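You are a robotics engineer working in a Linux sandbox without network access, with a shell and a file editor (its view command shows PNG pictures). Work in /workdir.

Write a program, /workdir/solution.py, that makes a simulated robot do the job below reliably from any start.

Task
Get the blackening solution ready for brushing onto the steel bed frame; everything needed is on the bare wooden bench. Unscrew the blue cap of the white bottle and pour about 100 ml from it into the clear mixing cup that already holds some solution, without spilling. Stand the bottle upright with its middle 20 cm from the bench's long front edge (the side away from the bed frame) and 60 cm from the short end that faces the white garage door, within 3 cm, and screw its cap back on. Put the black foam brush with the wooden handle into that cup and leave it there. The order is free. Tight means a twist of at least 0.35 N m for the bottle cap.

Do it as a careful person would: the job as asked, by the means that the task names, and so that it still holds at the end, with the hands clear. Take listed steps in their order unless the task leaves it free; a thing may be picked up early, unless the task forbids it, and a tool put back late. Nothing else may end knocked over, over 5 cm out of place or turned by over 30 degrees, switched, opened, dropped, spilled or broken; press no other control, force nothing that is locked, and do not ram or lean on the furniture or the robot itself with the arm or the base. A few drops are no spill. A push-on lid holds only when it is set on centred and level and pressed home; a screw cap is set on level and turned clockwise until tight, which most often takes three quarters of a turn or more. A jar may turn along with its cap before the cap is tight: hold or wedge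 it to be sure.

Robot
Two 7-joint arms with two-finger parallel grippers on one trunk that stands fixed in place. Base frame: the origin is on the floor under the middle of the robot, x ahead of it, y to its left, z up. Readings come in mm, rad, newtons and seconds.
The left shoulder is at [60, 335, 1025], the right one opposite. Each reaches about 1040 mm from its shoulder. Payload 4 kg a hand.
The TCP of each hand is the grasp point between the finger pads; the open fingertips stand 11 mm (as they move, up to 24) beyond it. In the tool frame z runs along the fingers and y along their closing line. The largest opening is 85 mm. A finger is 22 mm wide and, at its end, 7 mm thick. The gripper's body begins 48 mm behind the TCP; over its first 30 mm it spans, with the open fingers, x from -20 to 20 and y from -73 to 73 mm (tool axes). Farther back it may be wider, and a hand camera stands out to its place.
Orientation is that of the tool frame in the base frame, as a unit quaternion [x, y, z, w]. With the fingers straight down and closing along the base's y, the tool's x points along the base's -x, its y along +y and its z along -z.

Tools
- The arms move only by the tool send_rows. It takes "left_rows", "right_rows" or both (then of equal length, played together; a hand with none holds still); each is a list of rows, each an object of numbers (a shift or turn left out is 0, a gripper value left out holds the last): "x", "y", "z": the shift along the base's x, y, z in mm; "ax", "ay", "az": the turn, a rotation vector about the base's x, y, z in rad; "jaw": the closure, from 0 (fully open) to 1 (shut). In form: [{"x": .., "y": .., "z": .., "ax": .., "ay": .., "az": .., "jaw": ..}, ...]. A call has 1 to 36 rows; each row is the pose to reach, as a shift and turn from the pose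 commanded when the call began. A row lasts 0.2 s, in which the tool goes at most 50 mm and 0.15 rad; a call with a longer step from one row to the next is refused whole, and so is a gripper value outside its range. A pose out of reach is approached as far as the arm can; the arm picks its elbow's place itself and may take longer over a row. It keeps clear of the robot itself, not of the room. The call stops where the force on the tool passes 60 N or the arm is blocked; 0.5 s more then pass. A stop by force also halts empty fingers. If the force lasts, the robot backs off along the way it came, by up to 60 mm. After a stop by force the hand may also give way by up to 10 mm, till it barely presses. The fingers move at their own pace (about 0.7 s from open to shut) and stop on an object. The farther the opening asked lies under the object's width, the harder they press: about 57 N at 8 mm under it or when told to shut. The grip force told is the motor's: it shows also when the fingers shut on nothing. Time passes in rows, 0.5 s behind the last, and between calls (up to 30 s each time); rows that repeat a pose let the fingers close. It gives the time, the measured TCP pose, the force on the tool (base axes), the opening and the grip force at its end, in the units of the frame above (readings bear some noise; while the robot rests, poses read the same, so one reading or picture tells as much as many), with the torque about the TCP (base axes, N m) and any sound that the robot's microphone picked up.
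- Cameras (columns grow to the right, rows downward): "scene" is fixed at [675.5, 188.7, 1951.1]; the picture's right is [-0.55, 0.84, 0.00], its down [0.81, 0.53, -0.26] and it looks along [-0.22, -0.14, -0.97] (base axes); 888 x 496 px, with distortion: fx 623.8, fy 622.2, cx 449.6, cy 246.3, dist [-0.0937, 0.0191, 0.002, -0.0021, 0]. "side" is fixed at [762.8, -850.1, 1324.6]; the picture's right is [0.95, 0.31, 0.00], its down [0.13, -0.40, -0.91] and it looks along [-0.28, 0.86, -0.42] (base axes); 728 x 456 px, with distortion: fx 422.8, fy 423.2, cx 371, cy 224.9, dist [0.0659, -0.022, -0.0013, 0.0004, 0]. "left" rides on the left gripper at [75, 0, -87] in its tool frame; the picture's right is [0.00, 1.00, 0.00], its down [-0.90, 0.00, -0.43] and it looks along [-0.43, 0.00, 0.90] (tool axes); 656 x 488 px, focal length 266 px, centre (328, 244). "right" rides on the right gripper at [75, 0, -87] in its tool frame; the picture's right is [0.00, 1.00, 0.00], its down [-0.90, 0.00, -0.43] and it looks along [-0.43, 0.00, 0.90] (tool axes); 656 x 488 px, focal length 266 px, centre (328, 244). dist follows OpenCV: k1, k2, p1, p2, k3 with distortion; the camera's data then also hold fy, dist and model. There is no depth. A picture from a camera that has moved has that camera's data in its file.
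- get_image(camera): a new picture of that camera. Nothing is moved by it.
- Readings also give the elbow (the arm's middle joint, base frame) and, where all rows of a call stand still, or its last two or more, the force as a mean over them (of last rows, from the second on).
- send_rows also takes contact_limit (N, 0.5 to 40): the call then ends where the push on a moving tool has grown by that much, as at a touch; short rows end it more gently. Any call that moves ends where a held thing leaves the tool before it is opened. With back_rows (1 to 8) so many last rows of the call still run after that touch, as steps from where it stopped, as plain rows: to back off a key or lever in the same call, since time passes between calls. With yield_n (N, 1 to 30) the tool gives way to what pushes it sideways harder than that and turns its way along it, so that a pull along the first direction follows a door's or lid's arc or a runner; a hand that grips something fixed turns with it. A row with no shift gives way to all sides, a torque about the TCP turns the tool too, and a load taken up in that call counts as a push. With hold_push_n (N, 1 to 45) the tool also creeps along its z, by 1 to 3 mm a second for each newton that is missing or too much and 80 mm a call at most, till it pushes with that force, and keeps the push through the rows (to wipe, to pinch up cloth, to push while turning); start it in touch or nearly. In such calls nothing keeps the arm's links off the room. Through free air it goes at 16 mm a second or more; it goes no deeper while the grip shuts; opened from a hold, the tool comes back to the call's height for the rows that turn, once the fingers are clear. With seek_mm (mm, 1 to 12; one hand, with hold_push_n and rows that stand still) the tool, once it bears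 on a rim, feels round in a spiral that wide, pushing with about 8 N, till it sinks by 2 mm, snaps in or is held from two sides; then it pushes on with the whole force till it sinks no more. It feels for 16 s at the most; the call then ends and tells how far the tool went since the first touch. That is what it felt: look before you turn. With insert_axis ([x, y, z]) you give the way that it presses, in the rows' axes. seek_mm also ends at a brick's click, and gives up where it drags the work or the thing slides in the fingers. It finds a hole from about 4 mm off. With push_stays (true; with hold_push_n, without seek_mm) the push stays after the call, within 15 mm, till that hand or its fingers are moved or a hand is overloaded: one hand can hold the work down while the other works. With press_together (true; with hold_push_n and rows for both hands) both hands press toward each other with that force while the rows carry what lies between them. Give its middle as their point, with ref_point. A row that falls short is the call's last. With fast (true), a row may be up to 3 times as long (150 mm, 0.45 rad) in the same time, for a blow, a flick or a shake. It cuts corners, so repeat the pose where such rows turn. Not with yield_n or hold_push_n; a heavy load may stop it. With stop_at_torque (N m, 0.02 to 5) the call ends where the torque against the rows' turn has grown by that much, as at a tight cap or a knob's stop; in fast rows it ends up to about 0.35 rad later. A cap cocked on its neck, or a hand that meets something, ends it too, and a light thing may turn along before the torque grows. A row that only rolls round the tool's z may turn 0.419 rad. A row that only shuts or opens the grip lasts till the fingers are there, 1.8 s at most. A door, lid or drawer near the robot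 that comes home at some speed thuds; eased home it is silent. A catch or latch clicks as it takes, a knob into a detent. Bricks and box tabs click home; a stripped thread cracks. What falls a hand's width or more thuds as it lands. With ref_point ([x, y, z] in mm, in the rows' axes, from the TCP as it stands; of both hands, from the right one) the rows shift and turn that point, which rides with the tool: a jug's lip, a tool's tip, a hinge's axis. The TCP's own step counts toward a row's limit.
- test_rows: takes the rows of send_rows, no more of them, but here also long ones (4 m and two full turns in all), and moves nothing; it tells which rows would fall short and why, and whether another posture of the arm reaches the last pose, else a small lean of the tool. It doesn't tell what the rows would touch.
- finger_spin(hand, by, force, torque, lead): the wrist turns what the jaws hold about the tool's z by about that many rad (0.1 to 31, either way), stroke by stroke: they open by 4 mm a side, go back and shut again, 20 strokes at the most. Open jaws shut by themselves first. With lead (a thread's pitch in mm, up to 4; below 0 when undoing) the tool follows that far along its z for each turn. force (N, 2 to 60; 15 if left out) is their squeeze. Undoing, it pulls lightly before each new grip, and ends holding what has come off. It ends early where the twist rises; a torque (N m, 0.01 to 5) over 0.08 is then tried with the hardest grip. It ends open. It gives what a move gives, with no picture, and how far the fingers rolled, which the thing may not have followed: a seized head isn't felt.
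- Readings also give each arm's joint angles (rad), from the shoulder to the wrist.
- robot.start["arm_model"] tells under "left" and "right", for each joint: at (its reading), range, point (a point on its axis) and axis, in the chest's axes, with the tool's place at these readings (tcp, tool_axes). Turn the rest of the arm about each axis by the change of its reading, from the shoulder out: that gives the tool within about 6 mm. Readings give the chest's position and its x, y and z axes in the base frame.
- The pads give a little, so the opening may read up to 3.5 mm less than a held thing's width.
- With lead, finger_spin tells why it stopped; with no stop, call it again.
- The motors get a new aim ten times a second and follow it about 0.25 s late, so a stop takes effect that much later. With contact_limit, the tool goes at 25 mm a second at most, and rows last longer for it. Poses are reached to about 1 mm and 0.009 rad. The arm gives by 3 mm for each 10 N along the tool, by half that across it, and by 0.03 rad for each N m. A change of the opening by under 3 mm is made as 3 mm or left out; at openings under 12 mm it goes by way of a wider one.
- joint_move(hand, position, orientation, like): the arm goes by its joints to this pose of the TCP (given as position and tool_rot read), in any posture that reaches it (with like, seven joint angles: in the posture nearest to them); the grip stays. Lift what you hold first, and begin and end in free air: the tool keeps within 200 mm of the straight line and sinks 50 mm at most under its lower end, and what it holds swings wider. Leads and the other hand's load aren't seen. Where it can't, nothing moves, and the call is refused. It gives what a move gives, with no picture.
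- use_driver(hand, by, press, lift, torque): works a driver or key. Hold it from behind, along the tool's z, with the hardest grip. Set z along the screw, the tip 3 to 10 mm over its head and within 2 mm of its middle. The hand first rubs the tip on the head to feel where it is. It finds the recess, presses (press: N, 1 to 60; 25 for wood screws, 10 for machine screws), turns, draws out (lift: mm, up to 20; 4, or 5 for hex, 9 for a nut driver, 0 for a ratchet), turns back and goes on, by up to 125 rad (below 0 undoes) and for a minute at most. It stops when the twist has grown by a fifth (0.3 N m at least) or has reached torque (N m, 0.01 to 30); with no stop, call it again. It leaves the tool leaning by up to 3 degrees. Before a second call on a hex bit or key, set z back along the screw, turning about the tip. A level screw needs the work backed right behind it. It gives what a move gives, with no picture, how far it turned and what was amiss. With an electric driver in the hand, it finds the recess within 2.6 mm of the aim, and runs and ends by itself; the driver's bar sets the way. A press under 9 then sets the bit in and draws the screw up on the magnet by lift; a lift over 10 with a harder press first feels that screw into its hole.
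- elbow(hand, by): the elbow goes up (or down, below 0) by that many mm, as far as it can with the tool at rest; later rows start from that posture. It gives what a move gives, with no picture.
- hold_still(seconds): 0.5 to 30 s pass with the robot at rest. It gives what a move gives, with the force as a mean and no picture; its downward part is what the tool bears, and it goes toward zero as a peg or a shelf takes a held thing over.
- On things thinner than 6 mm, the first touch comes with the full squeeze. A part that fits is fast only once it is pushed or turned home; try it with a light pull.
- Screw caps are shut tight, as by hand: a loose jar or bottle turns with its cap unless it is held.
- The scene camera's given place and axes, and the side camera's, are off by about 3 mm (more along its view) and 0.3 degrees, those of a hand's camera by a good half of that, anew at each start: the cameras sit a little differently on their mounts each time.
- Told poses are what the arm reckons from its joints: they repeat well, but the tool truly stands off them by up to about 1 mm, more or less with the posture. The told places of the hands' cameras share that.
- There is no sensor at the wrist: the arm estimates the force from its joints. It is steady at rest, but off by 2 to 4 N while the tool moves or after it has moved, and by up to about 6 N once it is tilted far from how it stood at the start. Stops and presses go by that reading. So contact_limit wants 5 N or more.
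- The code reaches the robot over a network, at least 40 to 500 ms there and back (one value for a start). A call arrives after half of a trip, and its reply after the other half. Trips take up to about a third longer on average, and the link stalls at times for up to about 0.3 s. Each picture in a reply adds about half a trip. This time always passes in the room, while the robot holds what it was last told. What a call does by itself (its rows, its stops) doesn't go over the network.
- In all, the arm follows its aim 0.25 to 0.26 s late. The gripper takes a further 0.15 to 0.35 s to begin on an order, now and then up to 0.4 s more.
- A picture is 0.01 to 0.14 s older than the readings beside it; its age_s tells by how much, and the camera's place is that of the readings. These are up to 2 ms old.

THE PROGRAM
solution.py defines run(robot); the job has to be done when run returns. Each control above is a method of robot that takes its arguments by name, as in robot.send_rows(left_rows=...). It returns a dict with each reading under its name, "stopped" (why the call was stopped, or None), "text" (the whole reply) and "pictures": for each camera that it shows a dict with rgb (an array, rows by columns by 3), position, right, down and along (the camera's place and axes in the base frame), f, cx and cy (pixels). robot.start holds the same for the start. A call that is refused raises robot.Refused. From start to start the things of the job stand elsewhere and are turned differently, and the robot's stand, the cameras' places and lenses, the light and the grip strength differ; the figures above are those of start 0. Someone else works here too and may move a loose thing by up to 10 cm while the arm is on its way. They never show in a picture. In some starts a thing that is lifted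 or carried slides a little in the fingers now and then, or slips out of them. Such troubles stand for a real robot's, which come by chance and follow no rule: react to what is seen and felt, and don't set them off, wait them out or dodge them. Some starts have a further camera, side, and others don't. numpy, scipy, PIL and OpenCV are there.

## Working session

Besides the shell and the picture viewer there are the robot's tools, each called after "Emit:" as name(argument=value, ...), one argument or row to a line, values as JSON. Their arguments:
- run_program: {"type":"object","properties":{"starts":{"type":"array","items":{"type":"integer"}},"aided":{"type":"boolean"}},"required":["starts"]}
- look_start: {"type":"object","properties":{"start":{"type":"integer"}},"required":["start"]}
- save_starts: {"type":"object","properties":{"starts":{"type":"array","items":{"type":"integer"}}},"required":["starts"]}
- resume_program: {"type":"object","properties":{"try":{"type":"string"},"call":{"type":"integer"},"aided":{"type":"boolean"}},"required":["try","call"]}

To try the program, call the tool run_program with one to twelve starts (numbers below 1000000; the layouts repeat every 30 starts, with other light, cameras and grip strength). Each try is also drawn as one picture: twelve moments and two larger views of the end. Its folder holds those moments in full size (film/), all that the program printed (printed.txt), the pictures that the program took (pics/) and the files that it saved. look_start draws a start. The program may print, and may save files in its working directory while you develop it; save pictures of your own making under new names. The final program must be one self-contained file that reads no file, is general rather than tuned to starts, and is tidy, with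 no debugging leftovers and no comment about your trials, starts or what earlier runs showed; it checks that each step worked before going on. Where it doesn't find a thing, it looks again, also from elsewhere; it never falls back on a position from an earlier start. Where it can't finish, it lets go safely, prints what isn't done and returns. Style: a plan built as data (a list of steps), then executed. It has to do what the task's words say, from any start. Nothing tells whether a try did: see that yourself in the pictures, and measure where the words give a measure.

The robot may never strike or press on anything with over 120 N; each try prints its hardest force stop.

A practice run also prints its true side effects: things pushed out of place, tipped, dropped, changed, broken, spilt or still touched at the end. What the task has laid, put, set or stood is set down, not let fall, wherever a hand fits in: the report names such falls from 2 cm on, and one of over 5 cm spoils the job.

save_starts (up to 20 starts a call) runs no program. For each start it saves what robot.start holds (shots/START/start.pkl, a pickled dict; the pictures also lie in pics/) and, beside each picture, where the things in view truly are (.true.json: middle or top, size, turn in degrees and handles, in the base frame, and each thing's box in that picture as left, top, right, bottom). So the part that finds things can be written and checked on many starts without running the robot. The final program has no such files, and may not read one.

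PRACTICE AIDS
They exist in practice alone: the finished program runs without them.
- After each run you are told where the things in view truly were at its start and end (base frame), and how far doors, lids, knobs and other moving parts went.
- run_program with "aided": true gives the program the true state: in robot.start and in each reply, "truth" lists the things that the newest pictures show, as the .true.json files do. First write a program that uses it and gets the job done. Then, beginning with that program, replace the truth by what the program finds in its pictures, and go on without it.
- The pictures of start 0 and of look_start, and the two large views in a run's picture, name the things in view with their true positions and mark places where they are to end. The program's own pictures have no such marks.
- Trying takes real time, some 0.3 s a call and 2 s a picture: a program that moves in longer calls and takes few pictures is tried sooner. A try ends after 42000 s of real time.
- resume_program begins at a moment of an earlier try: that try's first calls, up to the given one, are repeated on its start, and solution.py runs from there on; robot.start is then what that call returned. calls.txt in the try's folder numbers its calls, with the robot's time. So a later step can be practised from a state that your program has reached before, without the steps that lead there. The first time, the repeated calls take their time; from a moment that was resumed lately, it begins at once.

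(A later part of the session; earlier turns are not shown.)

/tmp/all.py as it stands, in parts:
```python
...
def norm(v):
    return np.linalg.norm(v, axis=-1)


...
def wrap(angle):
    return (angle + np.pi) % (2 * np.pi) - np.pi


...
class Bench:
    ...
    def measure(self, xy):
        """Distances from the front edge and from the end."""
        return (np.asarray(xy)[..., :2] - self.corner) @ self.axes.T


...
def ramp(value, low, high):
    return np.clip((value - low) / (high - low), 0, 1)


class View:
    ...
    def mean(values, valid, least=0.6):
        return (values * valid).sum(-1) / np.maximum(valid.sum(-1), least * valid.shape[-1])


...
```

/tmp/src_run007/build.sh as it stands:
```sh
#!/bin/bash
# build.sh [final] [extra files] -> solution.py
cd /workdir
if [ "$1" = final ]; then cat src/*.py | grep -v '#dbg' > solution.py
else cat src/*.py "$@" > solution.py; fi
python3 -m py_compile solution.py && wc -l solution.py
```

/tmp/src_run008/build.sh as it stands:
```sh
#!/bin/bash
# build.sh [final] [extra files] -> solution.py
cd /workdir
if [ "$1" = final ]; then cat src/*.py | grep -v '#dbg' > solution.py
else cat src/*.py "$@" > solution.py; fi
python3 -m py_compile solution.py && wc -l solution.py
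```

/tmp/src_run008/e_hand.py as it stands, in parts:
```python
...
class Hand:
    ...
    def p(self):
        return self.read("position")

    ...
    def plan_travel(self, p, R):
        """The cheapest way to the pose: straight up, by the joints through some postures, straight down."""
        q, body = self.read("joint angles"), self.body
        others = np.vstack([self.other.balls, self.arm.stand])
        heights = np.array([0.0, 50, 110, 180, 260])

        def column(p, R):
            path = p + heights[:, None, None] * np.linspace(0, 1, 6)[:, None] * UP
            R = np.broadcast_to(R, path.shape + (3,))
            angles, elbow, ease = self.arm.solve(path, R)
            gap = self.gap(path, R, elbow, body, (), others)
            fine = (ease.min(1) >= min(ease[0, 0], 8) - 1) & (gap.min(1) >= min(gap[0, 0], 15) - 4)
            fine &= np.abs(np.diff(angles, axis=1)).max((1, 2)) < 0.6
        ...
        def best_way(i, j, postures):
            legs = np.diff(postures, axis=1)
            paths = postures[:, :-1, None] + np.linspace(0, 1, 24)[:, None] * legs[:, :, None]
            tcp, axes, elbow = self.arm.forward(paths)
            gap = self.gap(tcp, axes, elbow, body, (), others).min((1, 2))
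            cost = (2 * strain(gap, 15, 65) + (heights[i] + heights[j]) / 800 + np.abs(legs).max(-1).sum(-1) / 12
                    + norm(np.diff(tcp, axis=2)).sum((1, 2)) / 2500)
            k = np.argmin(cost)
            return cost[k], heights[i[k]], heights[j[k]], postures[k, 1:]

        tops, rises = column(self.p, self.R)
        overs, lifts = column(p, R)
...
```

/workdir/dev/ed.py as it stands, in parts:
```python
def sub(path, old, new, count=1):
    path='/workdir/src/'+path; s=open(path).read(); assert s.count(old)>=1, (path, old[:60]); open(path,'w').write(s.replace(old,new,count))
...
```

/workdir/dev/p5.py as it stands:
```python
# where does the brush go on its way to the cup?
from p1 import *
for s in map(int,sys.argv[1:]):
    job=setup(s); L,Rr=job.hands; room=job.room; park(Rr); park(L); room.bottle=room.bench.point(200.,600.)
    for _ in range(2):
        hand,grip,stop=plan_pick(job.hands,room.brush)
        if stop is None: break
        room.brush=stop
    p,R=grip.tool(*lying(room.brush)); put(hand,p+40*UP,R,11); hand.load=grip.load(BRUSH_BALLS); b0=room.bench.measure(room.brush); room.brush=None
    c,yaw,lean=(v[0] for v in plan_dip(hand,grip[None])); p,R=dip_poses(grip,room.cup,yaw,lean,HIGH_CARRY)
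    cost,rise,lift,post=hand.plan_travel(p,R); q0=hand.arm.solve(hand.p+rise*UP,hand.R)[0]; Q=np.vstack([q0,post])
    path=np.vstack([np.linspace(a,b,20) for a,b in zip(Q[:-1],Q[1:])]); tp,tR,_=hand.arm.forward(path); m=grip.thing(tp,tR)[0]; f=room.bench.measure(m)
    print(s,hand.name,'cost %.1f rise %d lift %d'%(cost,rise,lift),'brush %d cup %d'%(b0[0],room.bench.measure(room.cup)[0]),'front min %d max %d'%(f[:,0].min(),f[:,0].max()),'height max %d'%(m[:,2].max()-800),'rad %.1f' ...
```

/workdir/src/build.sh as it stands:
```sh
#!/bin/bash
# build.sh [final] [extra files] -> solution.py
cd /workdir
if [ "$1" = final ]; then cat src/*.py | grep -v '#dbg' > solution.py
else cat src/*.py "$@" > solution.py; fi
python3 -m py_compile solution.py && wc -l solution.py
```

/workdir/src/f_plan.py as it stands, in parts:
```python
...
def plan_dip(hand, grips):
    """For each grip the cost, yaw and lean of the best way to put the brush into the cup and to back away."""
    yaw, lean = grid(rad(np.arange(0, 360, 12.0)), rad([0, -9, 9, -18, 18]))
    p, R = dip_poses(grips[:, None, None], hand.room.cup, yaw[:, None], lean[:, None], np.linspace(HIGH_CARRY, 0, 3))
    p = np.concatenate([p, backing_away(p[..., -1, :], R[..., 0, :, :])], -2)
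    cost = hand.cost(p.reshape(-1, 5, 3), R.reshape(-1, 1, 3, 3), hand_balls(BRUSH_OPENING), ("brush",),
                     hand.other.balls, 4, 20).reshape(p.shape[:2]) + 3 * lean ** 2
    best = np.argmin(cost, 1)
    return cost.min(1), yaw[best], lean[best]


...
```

```bash
cd /workdir/dev && python3 - <<'EOF'
from ed import *
sub('e_hand.py','''                    + norm(np.diff(tcp, axis=2)).sum((1, 2)) / 2500)
''','''                    + norm(np.diff(tcp, axis=2)).sum((1, 2)) / 2500)
            if len(self.load):
                astray = ramp(np.abs(self.room.bench.measure(tcp)[..., 0] - 170), 80, 200)
                cost += 1.5 * astray.mean((1, 2)) + (tcp[..., 2].max((1, 2)) - max(p[2], self.p[2])) / 250
''')
sub('e_hand.py','''        """The cheapest way to the pose: straight up, by the joints through some postures, straight down."""''',
'''        """The cheapest way to the pose: straight up, by the joints through some postures, straight down.

        A load is kept low and over the bench's bare front part.
        """''')
sub('f_plan.py','''                     hand.other.balls, 4, 20).reshape(p.shape[:2]) + 3 * lean ** 2
''','''                     hand.other.balls, 4, 20).reshape(p.shape[:2])
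    back = hand.arm.shoulder[:2] - hand.room.cup
    cost += 3 * lean ** 2 + 0.2 * np.abs(wrap(yaw - np.arctan2(back[1], back[0])))
''')
EOF
sed -i "s/'rad %.1f'%np/'yaw %d lean %d pitch %d x %d'%(np.degrees(yaw),np.degrees(lean),np.degrees(np.arccos(grip.tool_R[0,2])),grip.tool_R[0,0]*1.5),post[-1],'rad %.1f'%np/" p5.py
(python3 p5.py $(seq 0 14) > /tmp/a.txt 2>&1 & python3 p5.py $(seq 15 29) > /tmp/b.txt 2>&1; wait; cat /tmp/a.txt /tmp/b.txt)
```

```text
0 right cost 1.4 rise 180 lift 50 brush 154 cup 110 front min 98 max 276 height max 386 yaw 204 lean 0 pitch 90 x 1 [ 1.2   0.8  -0.    1.3  -1.11 -0.91 -2.25] rad 4.0
1 right cost 1.2 rise 260 lift 50 brush 148 cup 150 front min 147 max 283 height max 331 yaw 204 lean 0 pitch 90 x 1 [ 1.16  0.88 -0.    1.12 -1.14 -0.83 -2.17] rad 2.5
2 right cost 1.4 rise 110 lift 50 brush 196 cup 89 front min 88 max 198 height max 338 yaw 204 lean 0 pitch 90 x -1 [ 0.94  0.47 -0.    1.96 -0.65 -0.96  0.41] rad 3.4
3 right cost 2.4 rise 110 lift 110 brush 163 cup 128 front min 100 max 236 height max 580 yaw 252 lean 0 pitch 103 x 1 [ 0.61  0.97 -0.    0.96  0.88 -0.86  2.31] rad 4.9
4 right cost 1.5 rise 110 lift 110 brush 172 cup 140 front min 128 max 263 height max 359 yaw 228 lean 0 pitch 103 x -1 [ 0.79  0.86 -0.    1.19  0.08 -0.72 -0.07] rad 3.0
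5 right cost 1.1 rise 260 lift 50 brush 115 cup 206 front min 95 max 210 height max 336 yaw 216 lean 0 pitch 90 x -1 [ 0.7   0.79 -0.    1.3  -0.14 -0.53  0.12] rad 2.5
6 right cost 1.0 rise 50 lift 50 brush 56 cup 131 front min 56 max 216 height max 335 yaw 228 lean 0 pitch 90 x -1 [ 0.94  0.88 -0.    1.12 -0.25 -0.44  0.23] rad 1.9
7 right cost 1.5 rise 110 lift 110 brush 186 cup 48 front min 39 max 218 height max 380 yaw 264 lean 0 pitch 103 x -1 [ 0.28  0.63 -0.    1.68  1.14 -1.45 -0.76] rad 3.6
8 right cost 1.2 rise 110 lift 110 brush 130 cup 75 front min 74 max 149 height max 350 yaw 228 lean 0 pitch 90 x -1 [ 0.89  0.69 -0.    1.3  -0.13 -0.42  0.12] rad 2.1
9 right cost 1.4 rise 110 lift 50 brush 125 cup 134 front min 21 max 163 height max 333 yaw 192 lean 0 pitch 90 x -1 [ 0.88  0.49 -0.    1.93 -0.81 -1.02  0.51] rad 3.2
10 right cost 1.5 rise 110 lift 50 brush 163 cup 145 front min -67 max 213 height max 420 yaw 180 lean 0 pitch 103 x 1 [ 1.12  1.02 -0.    1.07 -1.14 -1.31 -2.2 ] rad 5.5
11 right cost 1.2 rise 180 lift 50 brush 149 cup 164 front min -19 max 198 height max 296 yaw 239 lean 0 pitch 90 x -1 [ 0.94  1.07 -0.    0.71  0.47 -0.23 -0.46] rad 2.4
12 right cost 1.3 rise 180 lift 50 brush 127 cup 132 front min 127 max 203 height max 368 yaw 228 lean 0 pitch 103 x -1 [ 0.88  1.07 -0.    0.94 -0.07 -0.67  0.07] rad 2.1
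13 right cost 1.1 rise 180 lift 50 brush 150 cup 101 front min 100 max 221 height max 363 yaw 204 lean 0 pitch 90 x -1 [ 0.92  0.48 -0.    1.93 -0.63 -0.95  0.4 ] rad 3.2
14 right cost 1.3 rise 260 lift 50 brush 161 cup 109 front min 108 max 303 height max 312 yaw 192 lean 0 pitch 90 x 1 [ 1.14  0.78 -0.    1.34 -1.2  -1.03 -2.22] rad 2.8
15 right cost 1.2 rise 110 lift 50 brush 79 cup 68 front min 67 max 112 height max 290 yaw 228 lean 0 pitch 90 x -1 [ 0.87  0.71 -0.    1.47 -0.05 -0.61  0.04] rad 2.2
16 right cost 1.3 rise 110 lift 110 brush 141 cup 62 front min 30 max 157 height max 377 yaw 228 lean 0 pitch 90 x -1 [ 0.95  0.41 -0.    1.81 -0.19 -0.65  0.15] rad 2.6
17 right cost 1.2 rise 110 lift 50 brush 114 cup 181 front min 107 max 180 height max 292 yaw 216 lean 0 pitch 90 x -1 [ 0.6   0.54 -0.    1.82  0.05 -0.79 -0.03] rad 2.2
18 right cost 1.1 rise 180 lift 50 brush 123 cup 64 front min 63 max 132 height max 319 yaw 192 lean 0 pitch 77 x -1 [ 1.05  0.33 -0.    1.88 -1.29 -0.86  0.91] rad 3.7
19 right cost 1.2 rise 260 lift 50 brush 68 cup 145 front min 68 max 191 height max 340 yaw 180 lean 0 pitch 90 x -1 [ 1.04  0.51 -0.    1.87 -1.17 -1.21  0.68] rad 3.1
20 right cost 1.0 rise 180 lift 50 brush 103 cup 55 front min 54 max 250 height max 326 yaw 228 lean 0 pitch 90 x -1 [ 1.    0.68 -0.    1.53 -0.27 -0.66  0.21] rad 2.6
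21 right cost 1.1 rise 260 lift 50 brush 120 cup 110 front min 47 max 131 height max 323 yaw 228 lean 0 pitch 90 x -1 [ 0.79  0.62 -0.    1.65  0.07 -0.71 -0.05] rad 2.7
22 right cost 1.0 rise 180 lift 50 brush 38 cup 178 front min 38 max 271 height max 312 yaw 228 lean 0 pitch 90 x -1 [ 0.77  0.78 -0.    1.34  0.12 -0.55 -0.1 ] rad 2.0
23 right cost 1.1 rise 110 lift 50 brush 80 cup 158 front min 79 max 219 height max 334 yaw 216 lean 0 pitch 90 x -1 [ 0.55  0.57 -0.    1.76  0.11 -0.76 -0.08] rad 2.6
24 right cost 1.3 rise 180 lift 50 brush 85 cup 45 front min 39 max 159 height max 300 yaw 228 lean 0 pitch 90 x -1 [ 0.99  0.64 -0.    1.61 -0.24 -0.7   0.19] rad 2.3
25 right cost 1.2 rise 180 lift 50 brush 167 cup 94 front min 59 max 171 height max 290 yaw 228 lean 0 pitch 90 x -1 [ 0.91  0.69 -0.    1.52 -0.11 -0.64  0.09] rad 2.3
26 right cost 1.0 rise 180 lift 50 brush 106 cup 168 front min 105 max 241 height max 389 yaw 216 lean 0 pitch 90 x -1 [ 0.67  0.55 -0.    1.79 -0.05 -0.78  0.04] rad 2.7
27 right cost 1.2 rise 180 lift 50 brush 134 cup 38 front min 37 max 178 height max 290 yaw 228 lean 0 pitch 103 x -1 [ 0.96  0.85 -0.    1.45 -0.14 -0.97  0.11] rad 2.5
28 right cost 2.3 rise 0 lift 50 brush 203 cup 192 front min 192 max 244 height max 330 yaw 216 lean 0 pitch 103 x -1 [ 0.6   0.8  -0.    1.57  0.03 -1.03 -0.02] rad 2.4
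29 right cost 1.1 rise 180 lift 50 brush 32 cup 165 front min 32 max 266 height max 331 yaw 228 lean 0 pitch 90 x -1 [ 0.73  0.83 -0.    1.22  0.24 -0.49 -0.21] rad 2.0
```

```bash
cd /workdir && src/build.sh && wc -l src/*.py solution.py
```

```text
1999 solution.py
   124 src/a_head.py
   138 src/b_arm.py
   180 src/c_view.py
   313 src/d_find.py
   223 src/e_hand.py
   323 src/f_plan.py
   698 src/g_job.py
  1999 solution.py
  3998 total
```

```bash
cd /workdir && cat src/a_head.py src/b_arm.py src/c_view.py
```

```text
"""Gets the blackening solution ready: uncap the bottle, pour 100 ml, cap it, stand it in its place, put the brush in.

The left hand holds the bottle from the side. The right hand works the cap, watches the level in the cup with its
camera while the left one pours, and handles the brush. Lengths are in mm and angles in rad, in the base frame.
"""
from collections import namedtuple

import cv2
import numpy as np
from scipy import ndimage
from scipy.spatial.transform import Rotation

# What is asked.
POUR_ML = 100.0
GOAL_FROM_FRONT, GOAL_FROM_END = 200.0, 600.0
CAP_TWIST = 0.55

# The things. Outlines are (height, radius).
BENCH_TOP = 800.0
BOTTLE = np.array([(0, 36), (114, 36), (138, 27.5), (151, 13.4), (168, 13.4)])
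BOTTLE_RADIUS, NECK_TOP, NECK_RADIUS = 36.0, 168.0, 13.4
CAP_TOP, CAP_HEIGHT, CAP_RADIUS = 171.0, 16.0, 16.5
CUP = np.array([(0, 38.5), (60, 43.5), (118, 49.0)])
RIM_HEIGHT, RIM_RADIUS = 123.0, 52.0
BRUSH_LENGTH, FOAM_LENGTH, FOAM_WIDTH, FOAM_HEIGHT, HANDLE_RADIUS = 175.0, 65.0, 50.0, 16.0, 5.5

UP = np.array([0.0, 0.0, 1.0])
rad = np.radians


np.set_printoptions(precision=2, suppress=True, linewidth=170)  #dbg
def note(*a): print(*a, file=NOTES, flush=True)  #dbg
NOTES = open("notes.txt", "w")  #dbg
class Trouble(Exception):
    """A step did not work."""


class Refusal(Trouble):
    """The robot has not taken a call."""


# ---------------------------------------------------------------- geometry

def norm(v):
    return np.linalg.norm(v, axis=-1)


def heading(yaw):
    yaw = np.asarray(yaw, float)
    return np.stack([np.cos(yaw), np.sin(yaw), np.zeros_like(yaw)], -1)


def wrap(angle):
    return (angle + np.pi) % (2 * np.pi) - np.pi


def turn(axis, angle):
    """Rotation matrices about unit axes; both arguments broadcast."""
    v = np.asarray(axis, float) * np.asarray(angle, float)[..., None]
    return Rotation.from_rotvec(v.reshape(-1, 3)).as_matrix().reshape(v.shape + (3,))


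def turn_vector(R):
    return Rotation.from_matrix(R.reshape(-1, 3, 3)).as_rotvec().reshape(R.shape[:-1])


def apply(R, v):
    return (R @ np.asarray(v, float)[..., None])[..., 0]


def tool_axes(yaw, pitch, roll=0.0):
    """The tool pointing toward yaw, pitch below level; unrolled, its camera is on top."""
    return turn(UP, yaw) @ turn((0, 1, 0), np.pi / 2 + np.asarray(pitch)) @ turn(UP, np.pi + np.asarray(roll))


def on_bench(xy, height=0.0):
    xy = np.asarray(xy, float)[..., :2]
    return np.concatenate([xy, np.zeros_like(xy[..., :1])], -1) + (BENCH_TOP + np.asarray(height))[..., None] * UP


def grid(*axes):
    """All combinations of the values, one flat array for each axis."""
    return [a.ravel() for a in np.meshgrid(*axes, indexing="ij")]


def place_balls(balls, p, R):
    """Balls (x, y, z, radius) of a body, with that body at the poses p, R."""
    centres = p[..., None, :] + balls[:, :3] @ np.swapaxes(R, -1, -2)
    return np.concatenate([centres, np.broadcast_to(balls[:, 3:], centres.shape[:-1] + (1,))], -1)


def rings(outline, foot, axes=np.eye(3)):
    """Points round a body with this outline."""
    circle = heading(rad(np.arange(0, 360, 22.5)))
    return foot + np.vstack([height * UP + radius * circle for height, radius in outline]) @ axes.T


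def finger_reach(opening):
    """How far the fingertips stand beyond the TCP."""
    return np.sqrt(57.15 ** 2 - (opening / 2 - 5.2) ** 2) - 32.3


def hand_balls(opening, fingers=True):
    """The hand and wrist as balls in the tool frame."""
    half, tip = opening / 2, finger_reach(opening)
    balls = [(0, 0, -70, 26), (0, 0, -104, 40), (0, 0, -140, 43), (80, 0, -101, 22), (-46, 0, -101, 24),
             (0, 0, -185, 48), (0, 0, -230, 48), (0, 0, -270, 50), (0, 0, -310, 58)]
    for s in (-1, 1):
        balls += [(64, 26 * s, -153, 24), (0, (half + 15) * s, tip - 56, 21), (0, (38 + 0.4 * half) * s, -76, 22)]
        if fingers:
            balls += [(0, (half + 4) * s, tip - 9, 12), (0, (half + 6) * s, tip - 29, 13)]
    return np.array(balls, float)


def hand_blocks(opening):
    """The parts of the hand that its own camera sees, as convex bodies in the tool frame."""
    half, tip = opening / 2, finger_reach(opening)
    blocks = [[(20, -45, -52), (20, 45, -52), (38, -45, -76), (38, 45, -76)]]
    for s in (-1, 1):
        blocks += [[(12, s * (half - 1), tip + 1), (12, s * (half + 8), tip + 1),
                    (12, s * (half - 1), tip - 38), (12, s * (half + 15), tip - 38)],
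                   [(15, s * (half - 1), tip - 38), (15, s * (half + 30), tip - 44), (15, s * (half + 60), -76),
                    (20, s * (half - 2), tip - 50), (20, s * 8, -76)]]
    return [np.vstack([block, np.multiply(block, (-1, 1, 1))]) for block in blocks]


class Arm:
    """One arm's kinematics, from the model that the robot tells."""

    def __init__(self, start, name):
        model = start["arm_model"][name]
        axes, chest = np.array(start["chest axes"]), np.array(start["chest position"])
        self.zero = np.array(model["at"])
        self.limit = np.array(model["range"])[:, 1]
        self.points = np.array(model["point"]) @ axes + chest
        self.axes = np.array(model["axis"]) @ axes
        self.axes /= norm(self.axes)[:, None]
        self.tcp = np.array(model["tcp"]) @ axes + chest
        self.tool = Rotation.from_matrix((np.array(model["tool_axes"]) @ axes).T).as_matrix()
        self.shoulder = np.append(self.points[0, :2], self.points[1, 2])
        links = np.diff([self.points[1], self.points[3], self.points[5], self.tcp], axis=0)
        self.lengths = norm(links)
        mast = [(-50, 0, z, 60) for z in range(850, 1700, 100)]
        self.stand = np.array(mast + [(self.shoulder[0], side * self.shoulder[1], z, 60) for side in (-1, 1) for z in (820, 900)])
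        self.sense = np.ones(7)
        self.sense[::2] = np.sign(np.sum(self.axes[::2] * np.vstack([UP, links]), 1))

    def forward(self, q):
        """TCP, tool axes and elbow at these joint angles."""
        R, shift = np.eye(3), np.zeros(3)
        for j in range(7):
            point = apply(R, self.points[j]) + shift
            if j == 3:
                elbow = point
            R = R @ turn(self.axes[j], q[..., j] - self.zero[j])
            shift = point - apply(R, self.points[j])
        return apply(R, self.tcp) + shift, R @ self.tool, elbow

    def solve(self, p, R):
        """Joint angles with the elbow up, the elbow, and the ease: how far (mm) the pose is from any limit."""
        upper, fore, tool = self.lengths
        span = p - tool * R[..., 2] - self.shoulder
        length = norm(span)
        q1 = np.arctan2(span[..., 1], span[..., 0])
        q4 = np.arccos(np.clip((length ** 2 - upper ** 2 - fore ** 2) / (2 * upper * fore), -1, 1))
        q2 = np.arctan2(norm(span[..., :2]), span[..., 2]) - np.arctan2(fore * np.sin(q4), upper + fore * np.cos(q4))
        M = np.swapaxes(turn(UP, q1) @ turn((0, 1, 0), q2 + q4), -1, -2) @ R @ turn(UP, np.pi)
        level = 1 - 2 * R[..., 2, 2] ** 2
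        bend = np.where(M[..., 0, 2] < 0.9 * level * np.abs(M[..., 1, 2]), -1.0, 1.0)
        q5 = np.arctan2(bend * M[..., 1, 2], bend * M[..., 0, 2])
        q6 = bend * np.arccos(np.clip(M[..., 2, 2], -1, 1))
        q7 = np.arctan2(bend * M[..., 2, 1], -bend * M[..., 2, 0])
        q = np.stack([q1, q2, np.zeros_like(q1), q4, q5, q6, q7], -1) * self.sense
        elbow = self.shoulder + upper * (np.sin(q2)[..., None] * heading(q1) + np.cos(q2)[..., None] * UP)
        ease = np.minimum(1.5 * (upper + fore - length), 150 * (self.limit - np.abs(q)).min(-1))
        return q, elbow, ease

    def balls(self, p, R, elbow, hand):
        """The hand's balls at these poses, with the forearm and the upper arm."""
        wrist = p - self.lengths[2] * R[..., 2]
        share = np.array([0.25, 0.5, 0.75, 1.0])[:, None]
        centres = np.concatenate([wrist[..., None, :] + share * (elbow - wrist)[..., None, :],
                                  elbow[..., None, :] + 0.8 * share * (self.shoulder - elbow)[..., None, :]], -2)
        links = np.concatenate([centres, np.full(centres.shape[:-1] + (1,), 60.0)], -1)
        return np.concatenate([place_balls(hand, p, R), links], -2)


class Bench:
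    """The bench top: its front corner on the garage door's side, and the direction away from its front edge."""

    def __init__(self, corner, yaw):
        self.corner, self.yaw = np.asarray(corner, float), yaw
        self.axes = np.array([heading(yaw)[:2], heading(yaw - np.pi / 2)[:2]])

    def point(self, from_front, from_end):
        return self.corner + np.stack([from_front, from_end], -1) @ self.axes

    def measure(self, xy):
        """Distances from the front edge and from the end."""
        return (np.asarray(xy)[..., :2] - self.corner) @ self.axes.T


class Room:
    """What the arms have to keep clear of: the bench, the clutter on it and the things of the job."""
    CELL, FIRST, SHAPE = 10.0, np.array([-100.0, -200.0, 0.0]), (75, 170, 50)

    def __init__(self, bench):
        self.bench = bench
        self.heights, self.distance = np.zeros(self.SHAPE[:2]), np.full(self.SHAPE, 1000.0)
        self.bottle = self.cup = self.brush = self.cap = None
        self.dipped = False

    def set_clutter(self, heights):
        """Low heights count as flat, since a flat thing hides as much wood as a low tent over it would."""
        self.heights = heights
        likely = np.interp(heights, (0, 20, 90, 180, 240), (0, 15, 20, 180, 240))
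        free = np.arange(self.SHAPE[2]) * self.CELL >= likely[..., None]
        if not free.all():
            self.distance = ndimage.distance_transform_edt(free) * self.CELL - self.CELL / 2

    def cells(self):
        """The bench points that the clutter's heights belong to."""
        index = np.indices(self.SHAPE[:2]) * self.CELL
        return self.bench.point(index[0] + self.FIRST[0], index[1] + self.FIRST[1])

    def posts(self, skip):
        """The things of the job as upright cylinders (x, y, radius, height)."""
        posts = []
        if self.bottle is not None and "bottle" not in skip:
            posts += [(*self.bottle, BOTTLE_RADIUS, 140), (*self.bottle, CAP_RADIUS, CAP_TOP)]
        if self.cup is not None and "cup" not in skip:
            posts += [(*self.cup, RIM_RADIUS + 2, RIM_HEIGHT + 2)]
            if self.dipped:
                posts += [(*self.cup, RIM_RADIUS + 25, BRUSH_LENGTH + 15)]
        if self.cap is not None and "cap" not in skip:
            posts += [(*self.cap, CAP_RADIUS, CAP_HEIGHT)]
        if self.brush is not None and "brush" not in skip:
            for along, radius in ((-78, 10), (-58, 10), (-38, 10), (-18, 10), (2, 10), (42, 31), (68, 31)):
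                posts += [(*(self.brush[:2] + along * heading(self.brush[2])[:2]), radius, FOAM_HEIGHT)]
        return posts

    def clearance(self, balls, skip=()):
        """The least gap between each set of balls and the room, leaving out what skip names."""
        flat, height = self.bench.measure(balls), balls[..., 2] - BENCH_TOP
        index = (np.concatenate([flat, height[..., None]], -1) - self.FIRST) / self.CELL
        gap = ndimage.map_coordinates(self.distance, np.moveaxis(index, -1, 0), order=1, mode="nearest")
        if "bench" not in skip:
            gap = np.minimum(gap, height)
        for x, y, radius, top in self.posts(skip):
            side, above = norm(balls[..., :2] - (x, y)) - radius, height - top
            outside = np.hypot(np.maximum(side, 0), np.maximum(above, 0))
            gap = np.minimum(gap, outside + np.minimum(np.maximum(side, above), 0))
        return (gap - balls[..., 3]).min(-1)


def gap_between(balls, others):
    """The least gap between each set of balls and one other set."""
    x, y, z, radius = np.ascontiguousarray(np.moveaxis(balls, -1, 0), np.float32)
    gap = np.full(x.shape, np.inf, np.float32)
    for ox, oy, oz, other_radius in np.asarray(others, np.float32):
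        np.minimum(gap, np.sqrt((x - ox) ** 2 + (y - oy) ** 2 + (z - oz) ** 2) - other_radius, out=gap)
    return (gap - radius).min(-1)


# ---------------------------------------------------------------- seeing

CLIPPED = 249


def ramp(value, low, high):
    return np.clip((value - low) / (high - low), 0, 1)


class View:
    """One picture with its camera, leaving out what the convex bodies in_front hide.

    Colours are scaled so that the bench's wood always looks the same.
    """
    WOOD = np.array([205.0, 176.0, 134.0])

    def __init__(self, picture, in_front=()):
        self.origin = np.array(picture["position"], float)
        self.axes = np.array([picture["right"], picture["down"], picture["along"]], float)
        self.focal = np.array([picture["f"], picture.get("fy", picture["f"])], float)
        self.centre = np.array([picture["cx"], picture["cy"]], float) - 0.5
        self.lens = np.array(picture.get("dist", np.zeros(5)), float)
        rgb = cv2.GaussianBlur(np.asarray(picture["rgb"], np.float32), (0, 0), 0.7)
        self.size = np.array(rgb.shape[1::-1])
        clipped = rgb.max(2) > CLIPPED
        rgb = rgb * self.balance(rgb)
        self.light = light = rgb.mean(2)
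        self.warmth = warmth = (rgb[..., 0] - rgb[..., 2]) / (rgb.sum(2) + 30)
        self.wood = np.maximum(ramp(warmth, 0.085, 0.11) * ramp(warmth, 0.21, 0.18) * ramp(light, 100, 130), clipped)
        self.white = ramp(warmth, 0.105, 0.08) * ramp(warmth, -0.02, 0.005) * ramp(light, 90, 135)
        self.blue = ramp(warmth, 0.005, -0.035)
        self.cool = ramp(warmth, 0.09, 0.05) * ramp(light, 200, 170)
        self.dark = ramp(light, 100, 75) * ramp(warmth, -0.05, -0.02)
        self.tone = np.log(light + 15)
        self.slopes = np.dstack([cv2.Sobel(channel, cv2.CV_32F, dx, 1 - dx, scale=1 / 8)
                                 for dx in (1, 0) for channel in (self.tone, 4 * cv2.GaussianBlur(warmth, (0, 0), 1))])
        self.open = np.zeros(light.shape, np.float32)
        self.open[1:-1, 1:-1] = 1
        for points in in_front:
            pixels = self.project(points)
            pixels = pixels[pixels[:, 0] > -999]
            if len(pixels) > 2:
                cv2.fillConvexPoly(self.open, cv2.convexHull(np.round(pixels).astype(np.int32)), 0)

    def balance(self, rgb):
        """Channel gains, from the warmest of the pixels that look at bench height in front of the robot."""
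        v, u = np.mgrid[0:self.size[1]:4, 0:self.size[0]:4].reshape(2, -1)
        rays = np.c_[(np.c_[u, v] - self.centre) / self.focal, np.ones(len(u))] @ self.axes
        hits = self.origin + rays * (BENCH_TOP - self.origin[2]) / np.minimum(rays[:, 2:], -1e-3)
        ahead = np.all((hits[:, :2] > (430, -800)) & (hits[:, :2] < (1300, 600)), 1)
        colours = rgb[v, u][ahead]
        if len(colours) < 100:
            return np.float32(1)
        colours = colours[colours[:, 0] >= 0.65 * np.percentile(colours[:, 0], 95)]
        if np.sum(colours.max(1) <= CLIPPED) >= 30:
            colours = colours[colours.max(1) <= CLIPPED]
        excess = colours[:, 0] - colours[:, 2]
        top = np.percentile(excess, 95)
        return (self.WOOD / np.maximum(np.median(colours[excess >= top - 0.25 * abs(top)], 0), 40)).astype(np.float32)

    def project(self, points):
        """Pixels of points; those behind the camera or far outside its view come out as -1000."""
        c = (np.asarray(points) - self.origin) @ self.axes.T
        x, y = np.moveaxis(c[..., :2] / np.maximum(c[..., 2:], 1e-3), -1, 0)
        r2 = np.minimum(x * x + y * y, 9.0)
        k1, k2, p1, p2, k3 = self.lens
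        gain = 1 + r2 * (k1 + r2 * (k2 + r2 * k3))
        bent = np.stack([x * gain + 2 * p1 * x * y + p2 * (r2 + 2 * x * x),
                         y * gain + 2 * p2 * x * y + p1 * (r2 + 2 * y * y)], -1)
        return np.where((r2 < 3.5)[..., None], bent * self.focal + self.centre, -1000.0)

    def inside(self, pixels):
        return self.at(self.open, pixels) > 0.99

    @staticmethod
    def at(image, pixels):
        """The image's values at the pixels, 0 outside it."""
        flat = np.asarray(pixels, np.float32).reshape(-1, 2)
        rows = np.concatenate([flat, np.zeros((1024 - len(flat) % 1024, 2), np.float32)]).reshape(-1, 1024, 2)
        values = cv2.remap(image, rows, None, cv2.INTER_LINEAR).reshape((-1,) + image.shape[2:])
        return values[:len(flat)].reshape(pixels.shape[:-1] + image.shape[2:])

    def sample(self, image, points):
        return self.at(image, self.project(points))

    def grain(self, point):
        """The size of a pixel at that point."""
        return norm(point - self.origin) / self.focal[0]

    def across(self, points, along):
        """Pixels of points on a curve, and the unit normals of its image."""
        pixels = self.project(points)
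        tangent = self.project(points + 0.5 * along) - pixels
        return pixels, tangent[..., ::-1] * (1, -1) / (norm(tangent)[..., None] + 1e-9)

    def contrast(self, pixels, normal):
        """How fast the colour changes at the pixels, along the normals."""
        slopes = self.at(self.slopes, pixels)
        return norm(slopes[..., :2] * normal[..., :1] + slopes[..., 2:] * normal[..., 1:])

    def edge(self, curve):
        """How well (0 to 1) the picture shows an edge along a curve, by the part of it that lies in view."""
        points, along, real = curve
        pixels, normal = self.across(points, along)
        strength = self.contrast(pixels, normal)
        return self.mean(strength / (strength + 0.05), real & self.inside(pixels))

    def band(self, curve, half_width):
        """How well the picture shows edges on both sides of a curve."""
        points, along, real = curve
        pixels, normal = self.across(points, along)
        aside = normal * (half_width / self.grain(points))[..., None]
        strength = np.sqrt(self.contrast(pixels + aside, normal) * self.contrast(pixels - aside, normal))
        return self.mean(strength / (strength + 0.1), real & self.inside(pixels + aside) & self.inside(pixels - aside))

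    def ridge(self, curve, half_width):
        """How well the picture shows a bright line along a curve."""
        points, along, real = curve
        pixels, normal = self.across(points, along)
        aside = normal * np.maximum(1.0 + half_width / self.grain(points), 2.0)[..., None]
        rise = self.at(self.tone, pixels) - (self.at(self.tone, pixels + aside) + self.at(self.tone, pixels - aside)) / 2
        return self.mean(rise / (np.abs(rise) + 0.15), real & self.inside(pixels + aside) & self.inside(pixels - aside))

    def share(self, image, points):
        """The mean of an image over the points that lie in view."""
        pixels = self.project(points)
        return self.mean(self.at(image, pixels), self.inside(pixels), 0.9)

    @staticmethod
    def mean(values, valid, least=0.6):
        return (values * valid).sum(-1) / np.maximum(valid.sum(-1), least * valid.shape[-1])


class Round:
    """Round bodies (a foot point and an axis each) as a camera sees them; angle 0 faces the camera."""

    def __init__(self, view, foot, axis=UP):
        self.foot, self.axis = foot[..., None, :], np.broadcast_to(axis, foot.shape)[..., None, :]
        to_camera = view.origin - self.foot
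        self.camera_height = np.sum(to_camera * self.axis, -1)
        flat = to_camera - self.camera_height[..., None] * self.axis
        self.camera_radius = norm(flat) + 1e-6
        self.front = flat / self.camera_radius[..., None]
        self.side = np.cross(self.axis, self.front)

    def spoke(self, angle):
        return np.cos(angle)[..., None] * self.front + np.sin(angle)[..., None] * self.side

    def points(self, height, radius, angle):
        height, radius = np.asarray(height, float), np.asarray(radius, float)
        return self.foot + height[..., None] * self.axis + radius[..., None] * self.spoke(angle)

    def hoop(self, height, radius, first=-180, last=180, count=24):
        """A curve round the body between two angles in degrees."""
        angle = rad(first + (np.arange(count) + 0.5) * (last - first) / count)
        return self.points(height, radius, angle), self.spoke(angle + np.pi / 2), True

    def flanks(self, outline, heights):
        """The two curves along which the body stands out against what is behind it."""
        height, hand = grid(heights, (-1, 1))
        radius = np.interp(height, *outline.T)
        slope = (np.interp(height + 0.1, *outline.T) - radius) / 0.1
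        cosine = (radius - slope * (height - self.camera_height)) / self.camera_radius
        angle = hand * np.arccos(np.clip(cosine, -1, 1))
        return self.points(height, radius, angle), self.axis + slope[:, None] * self.spoke(angle), np.abs(cosine) < 0.95


def best_of(score, poses):
    values = np.concatenate([score(poses[i:i + 4000]) for i in range(0, len(poses), 4000)])
    return poses[np.argmax(values)], values.max()


def polish(score, pose, steps, rounds=4):
    """Climbs to the best score near a pose on ever finer grids."""
    pattern = np.stack(grid(*[np.linspace(-1, 1, 7)] * len(pose)), -1)
    for k in range(rounds):
        pose, value = best_of(score, pose + pattern * np.asarray(steps) * 0.45 ** k)
    return pose, value
```

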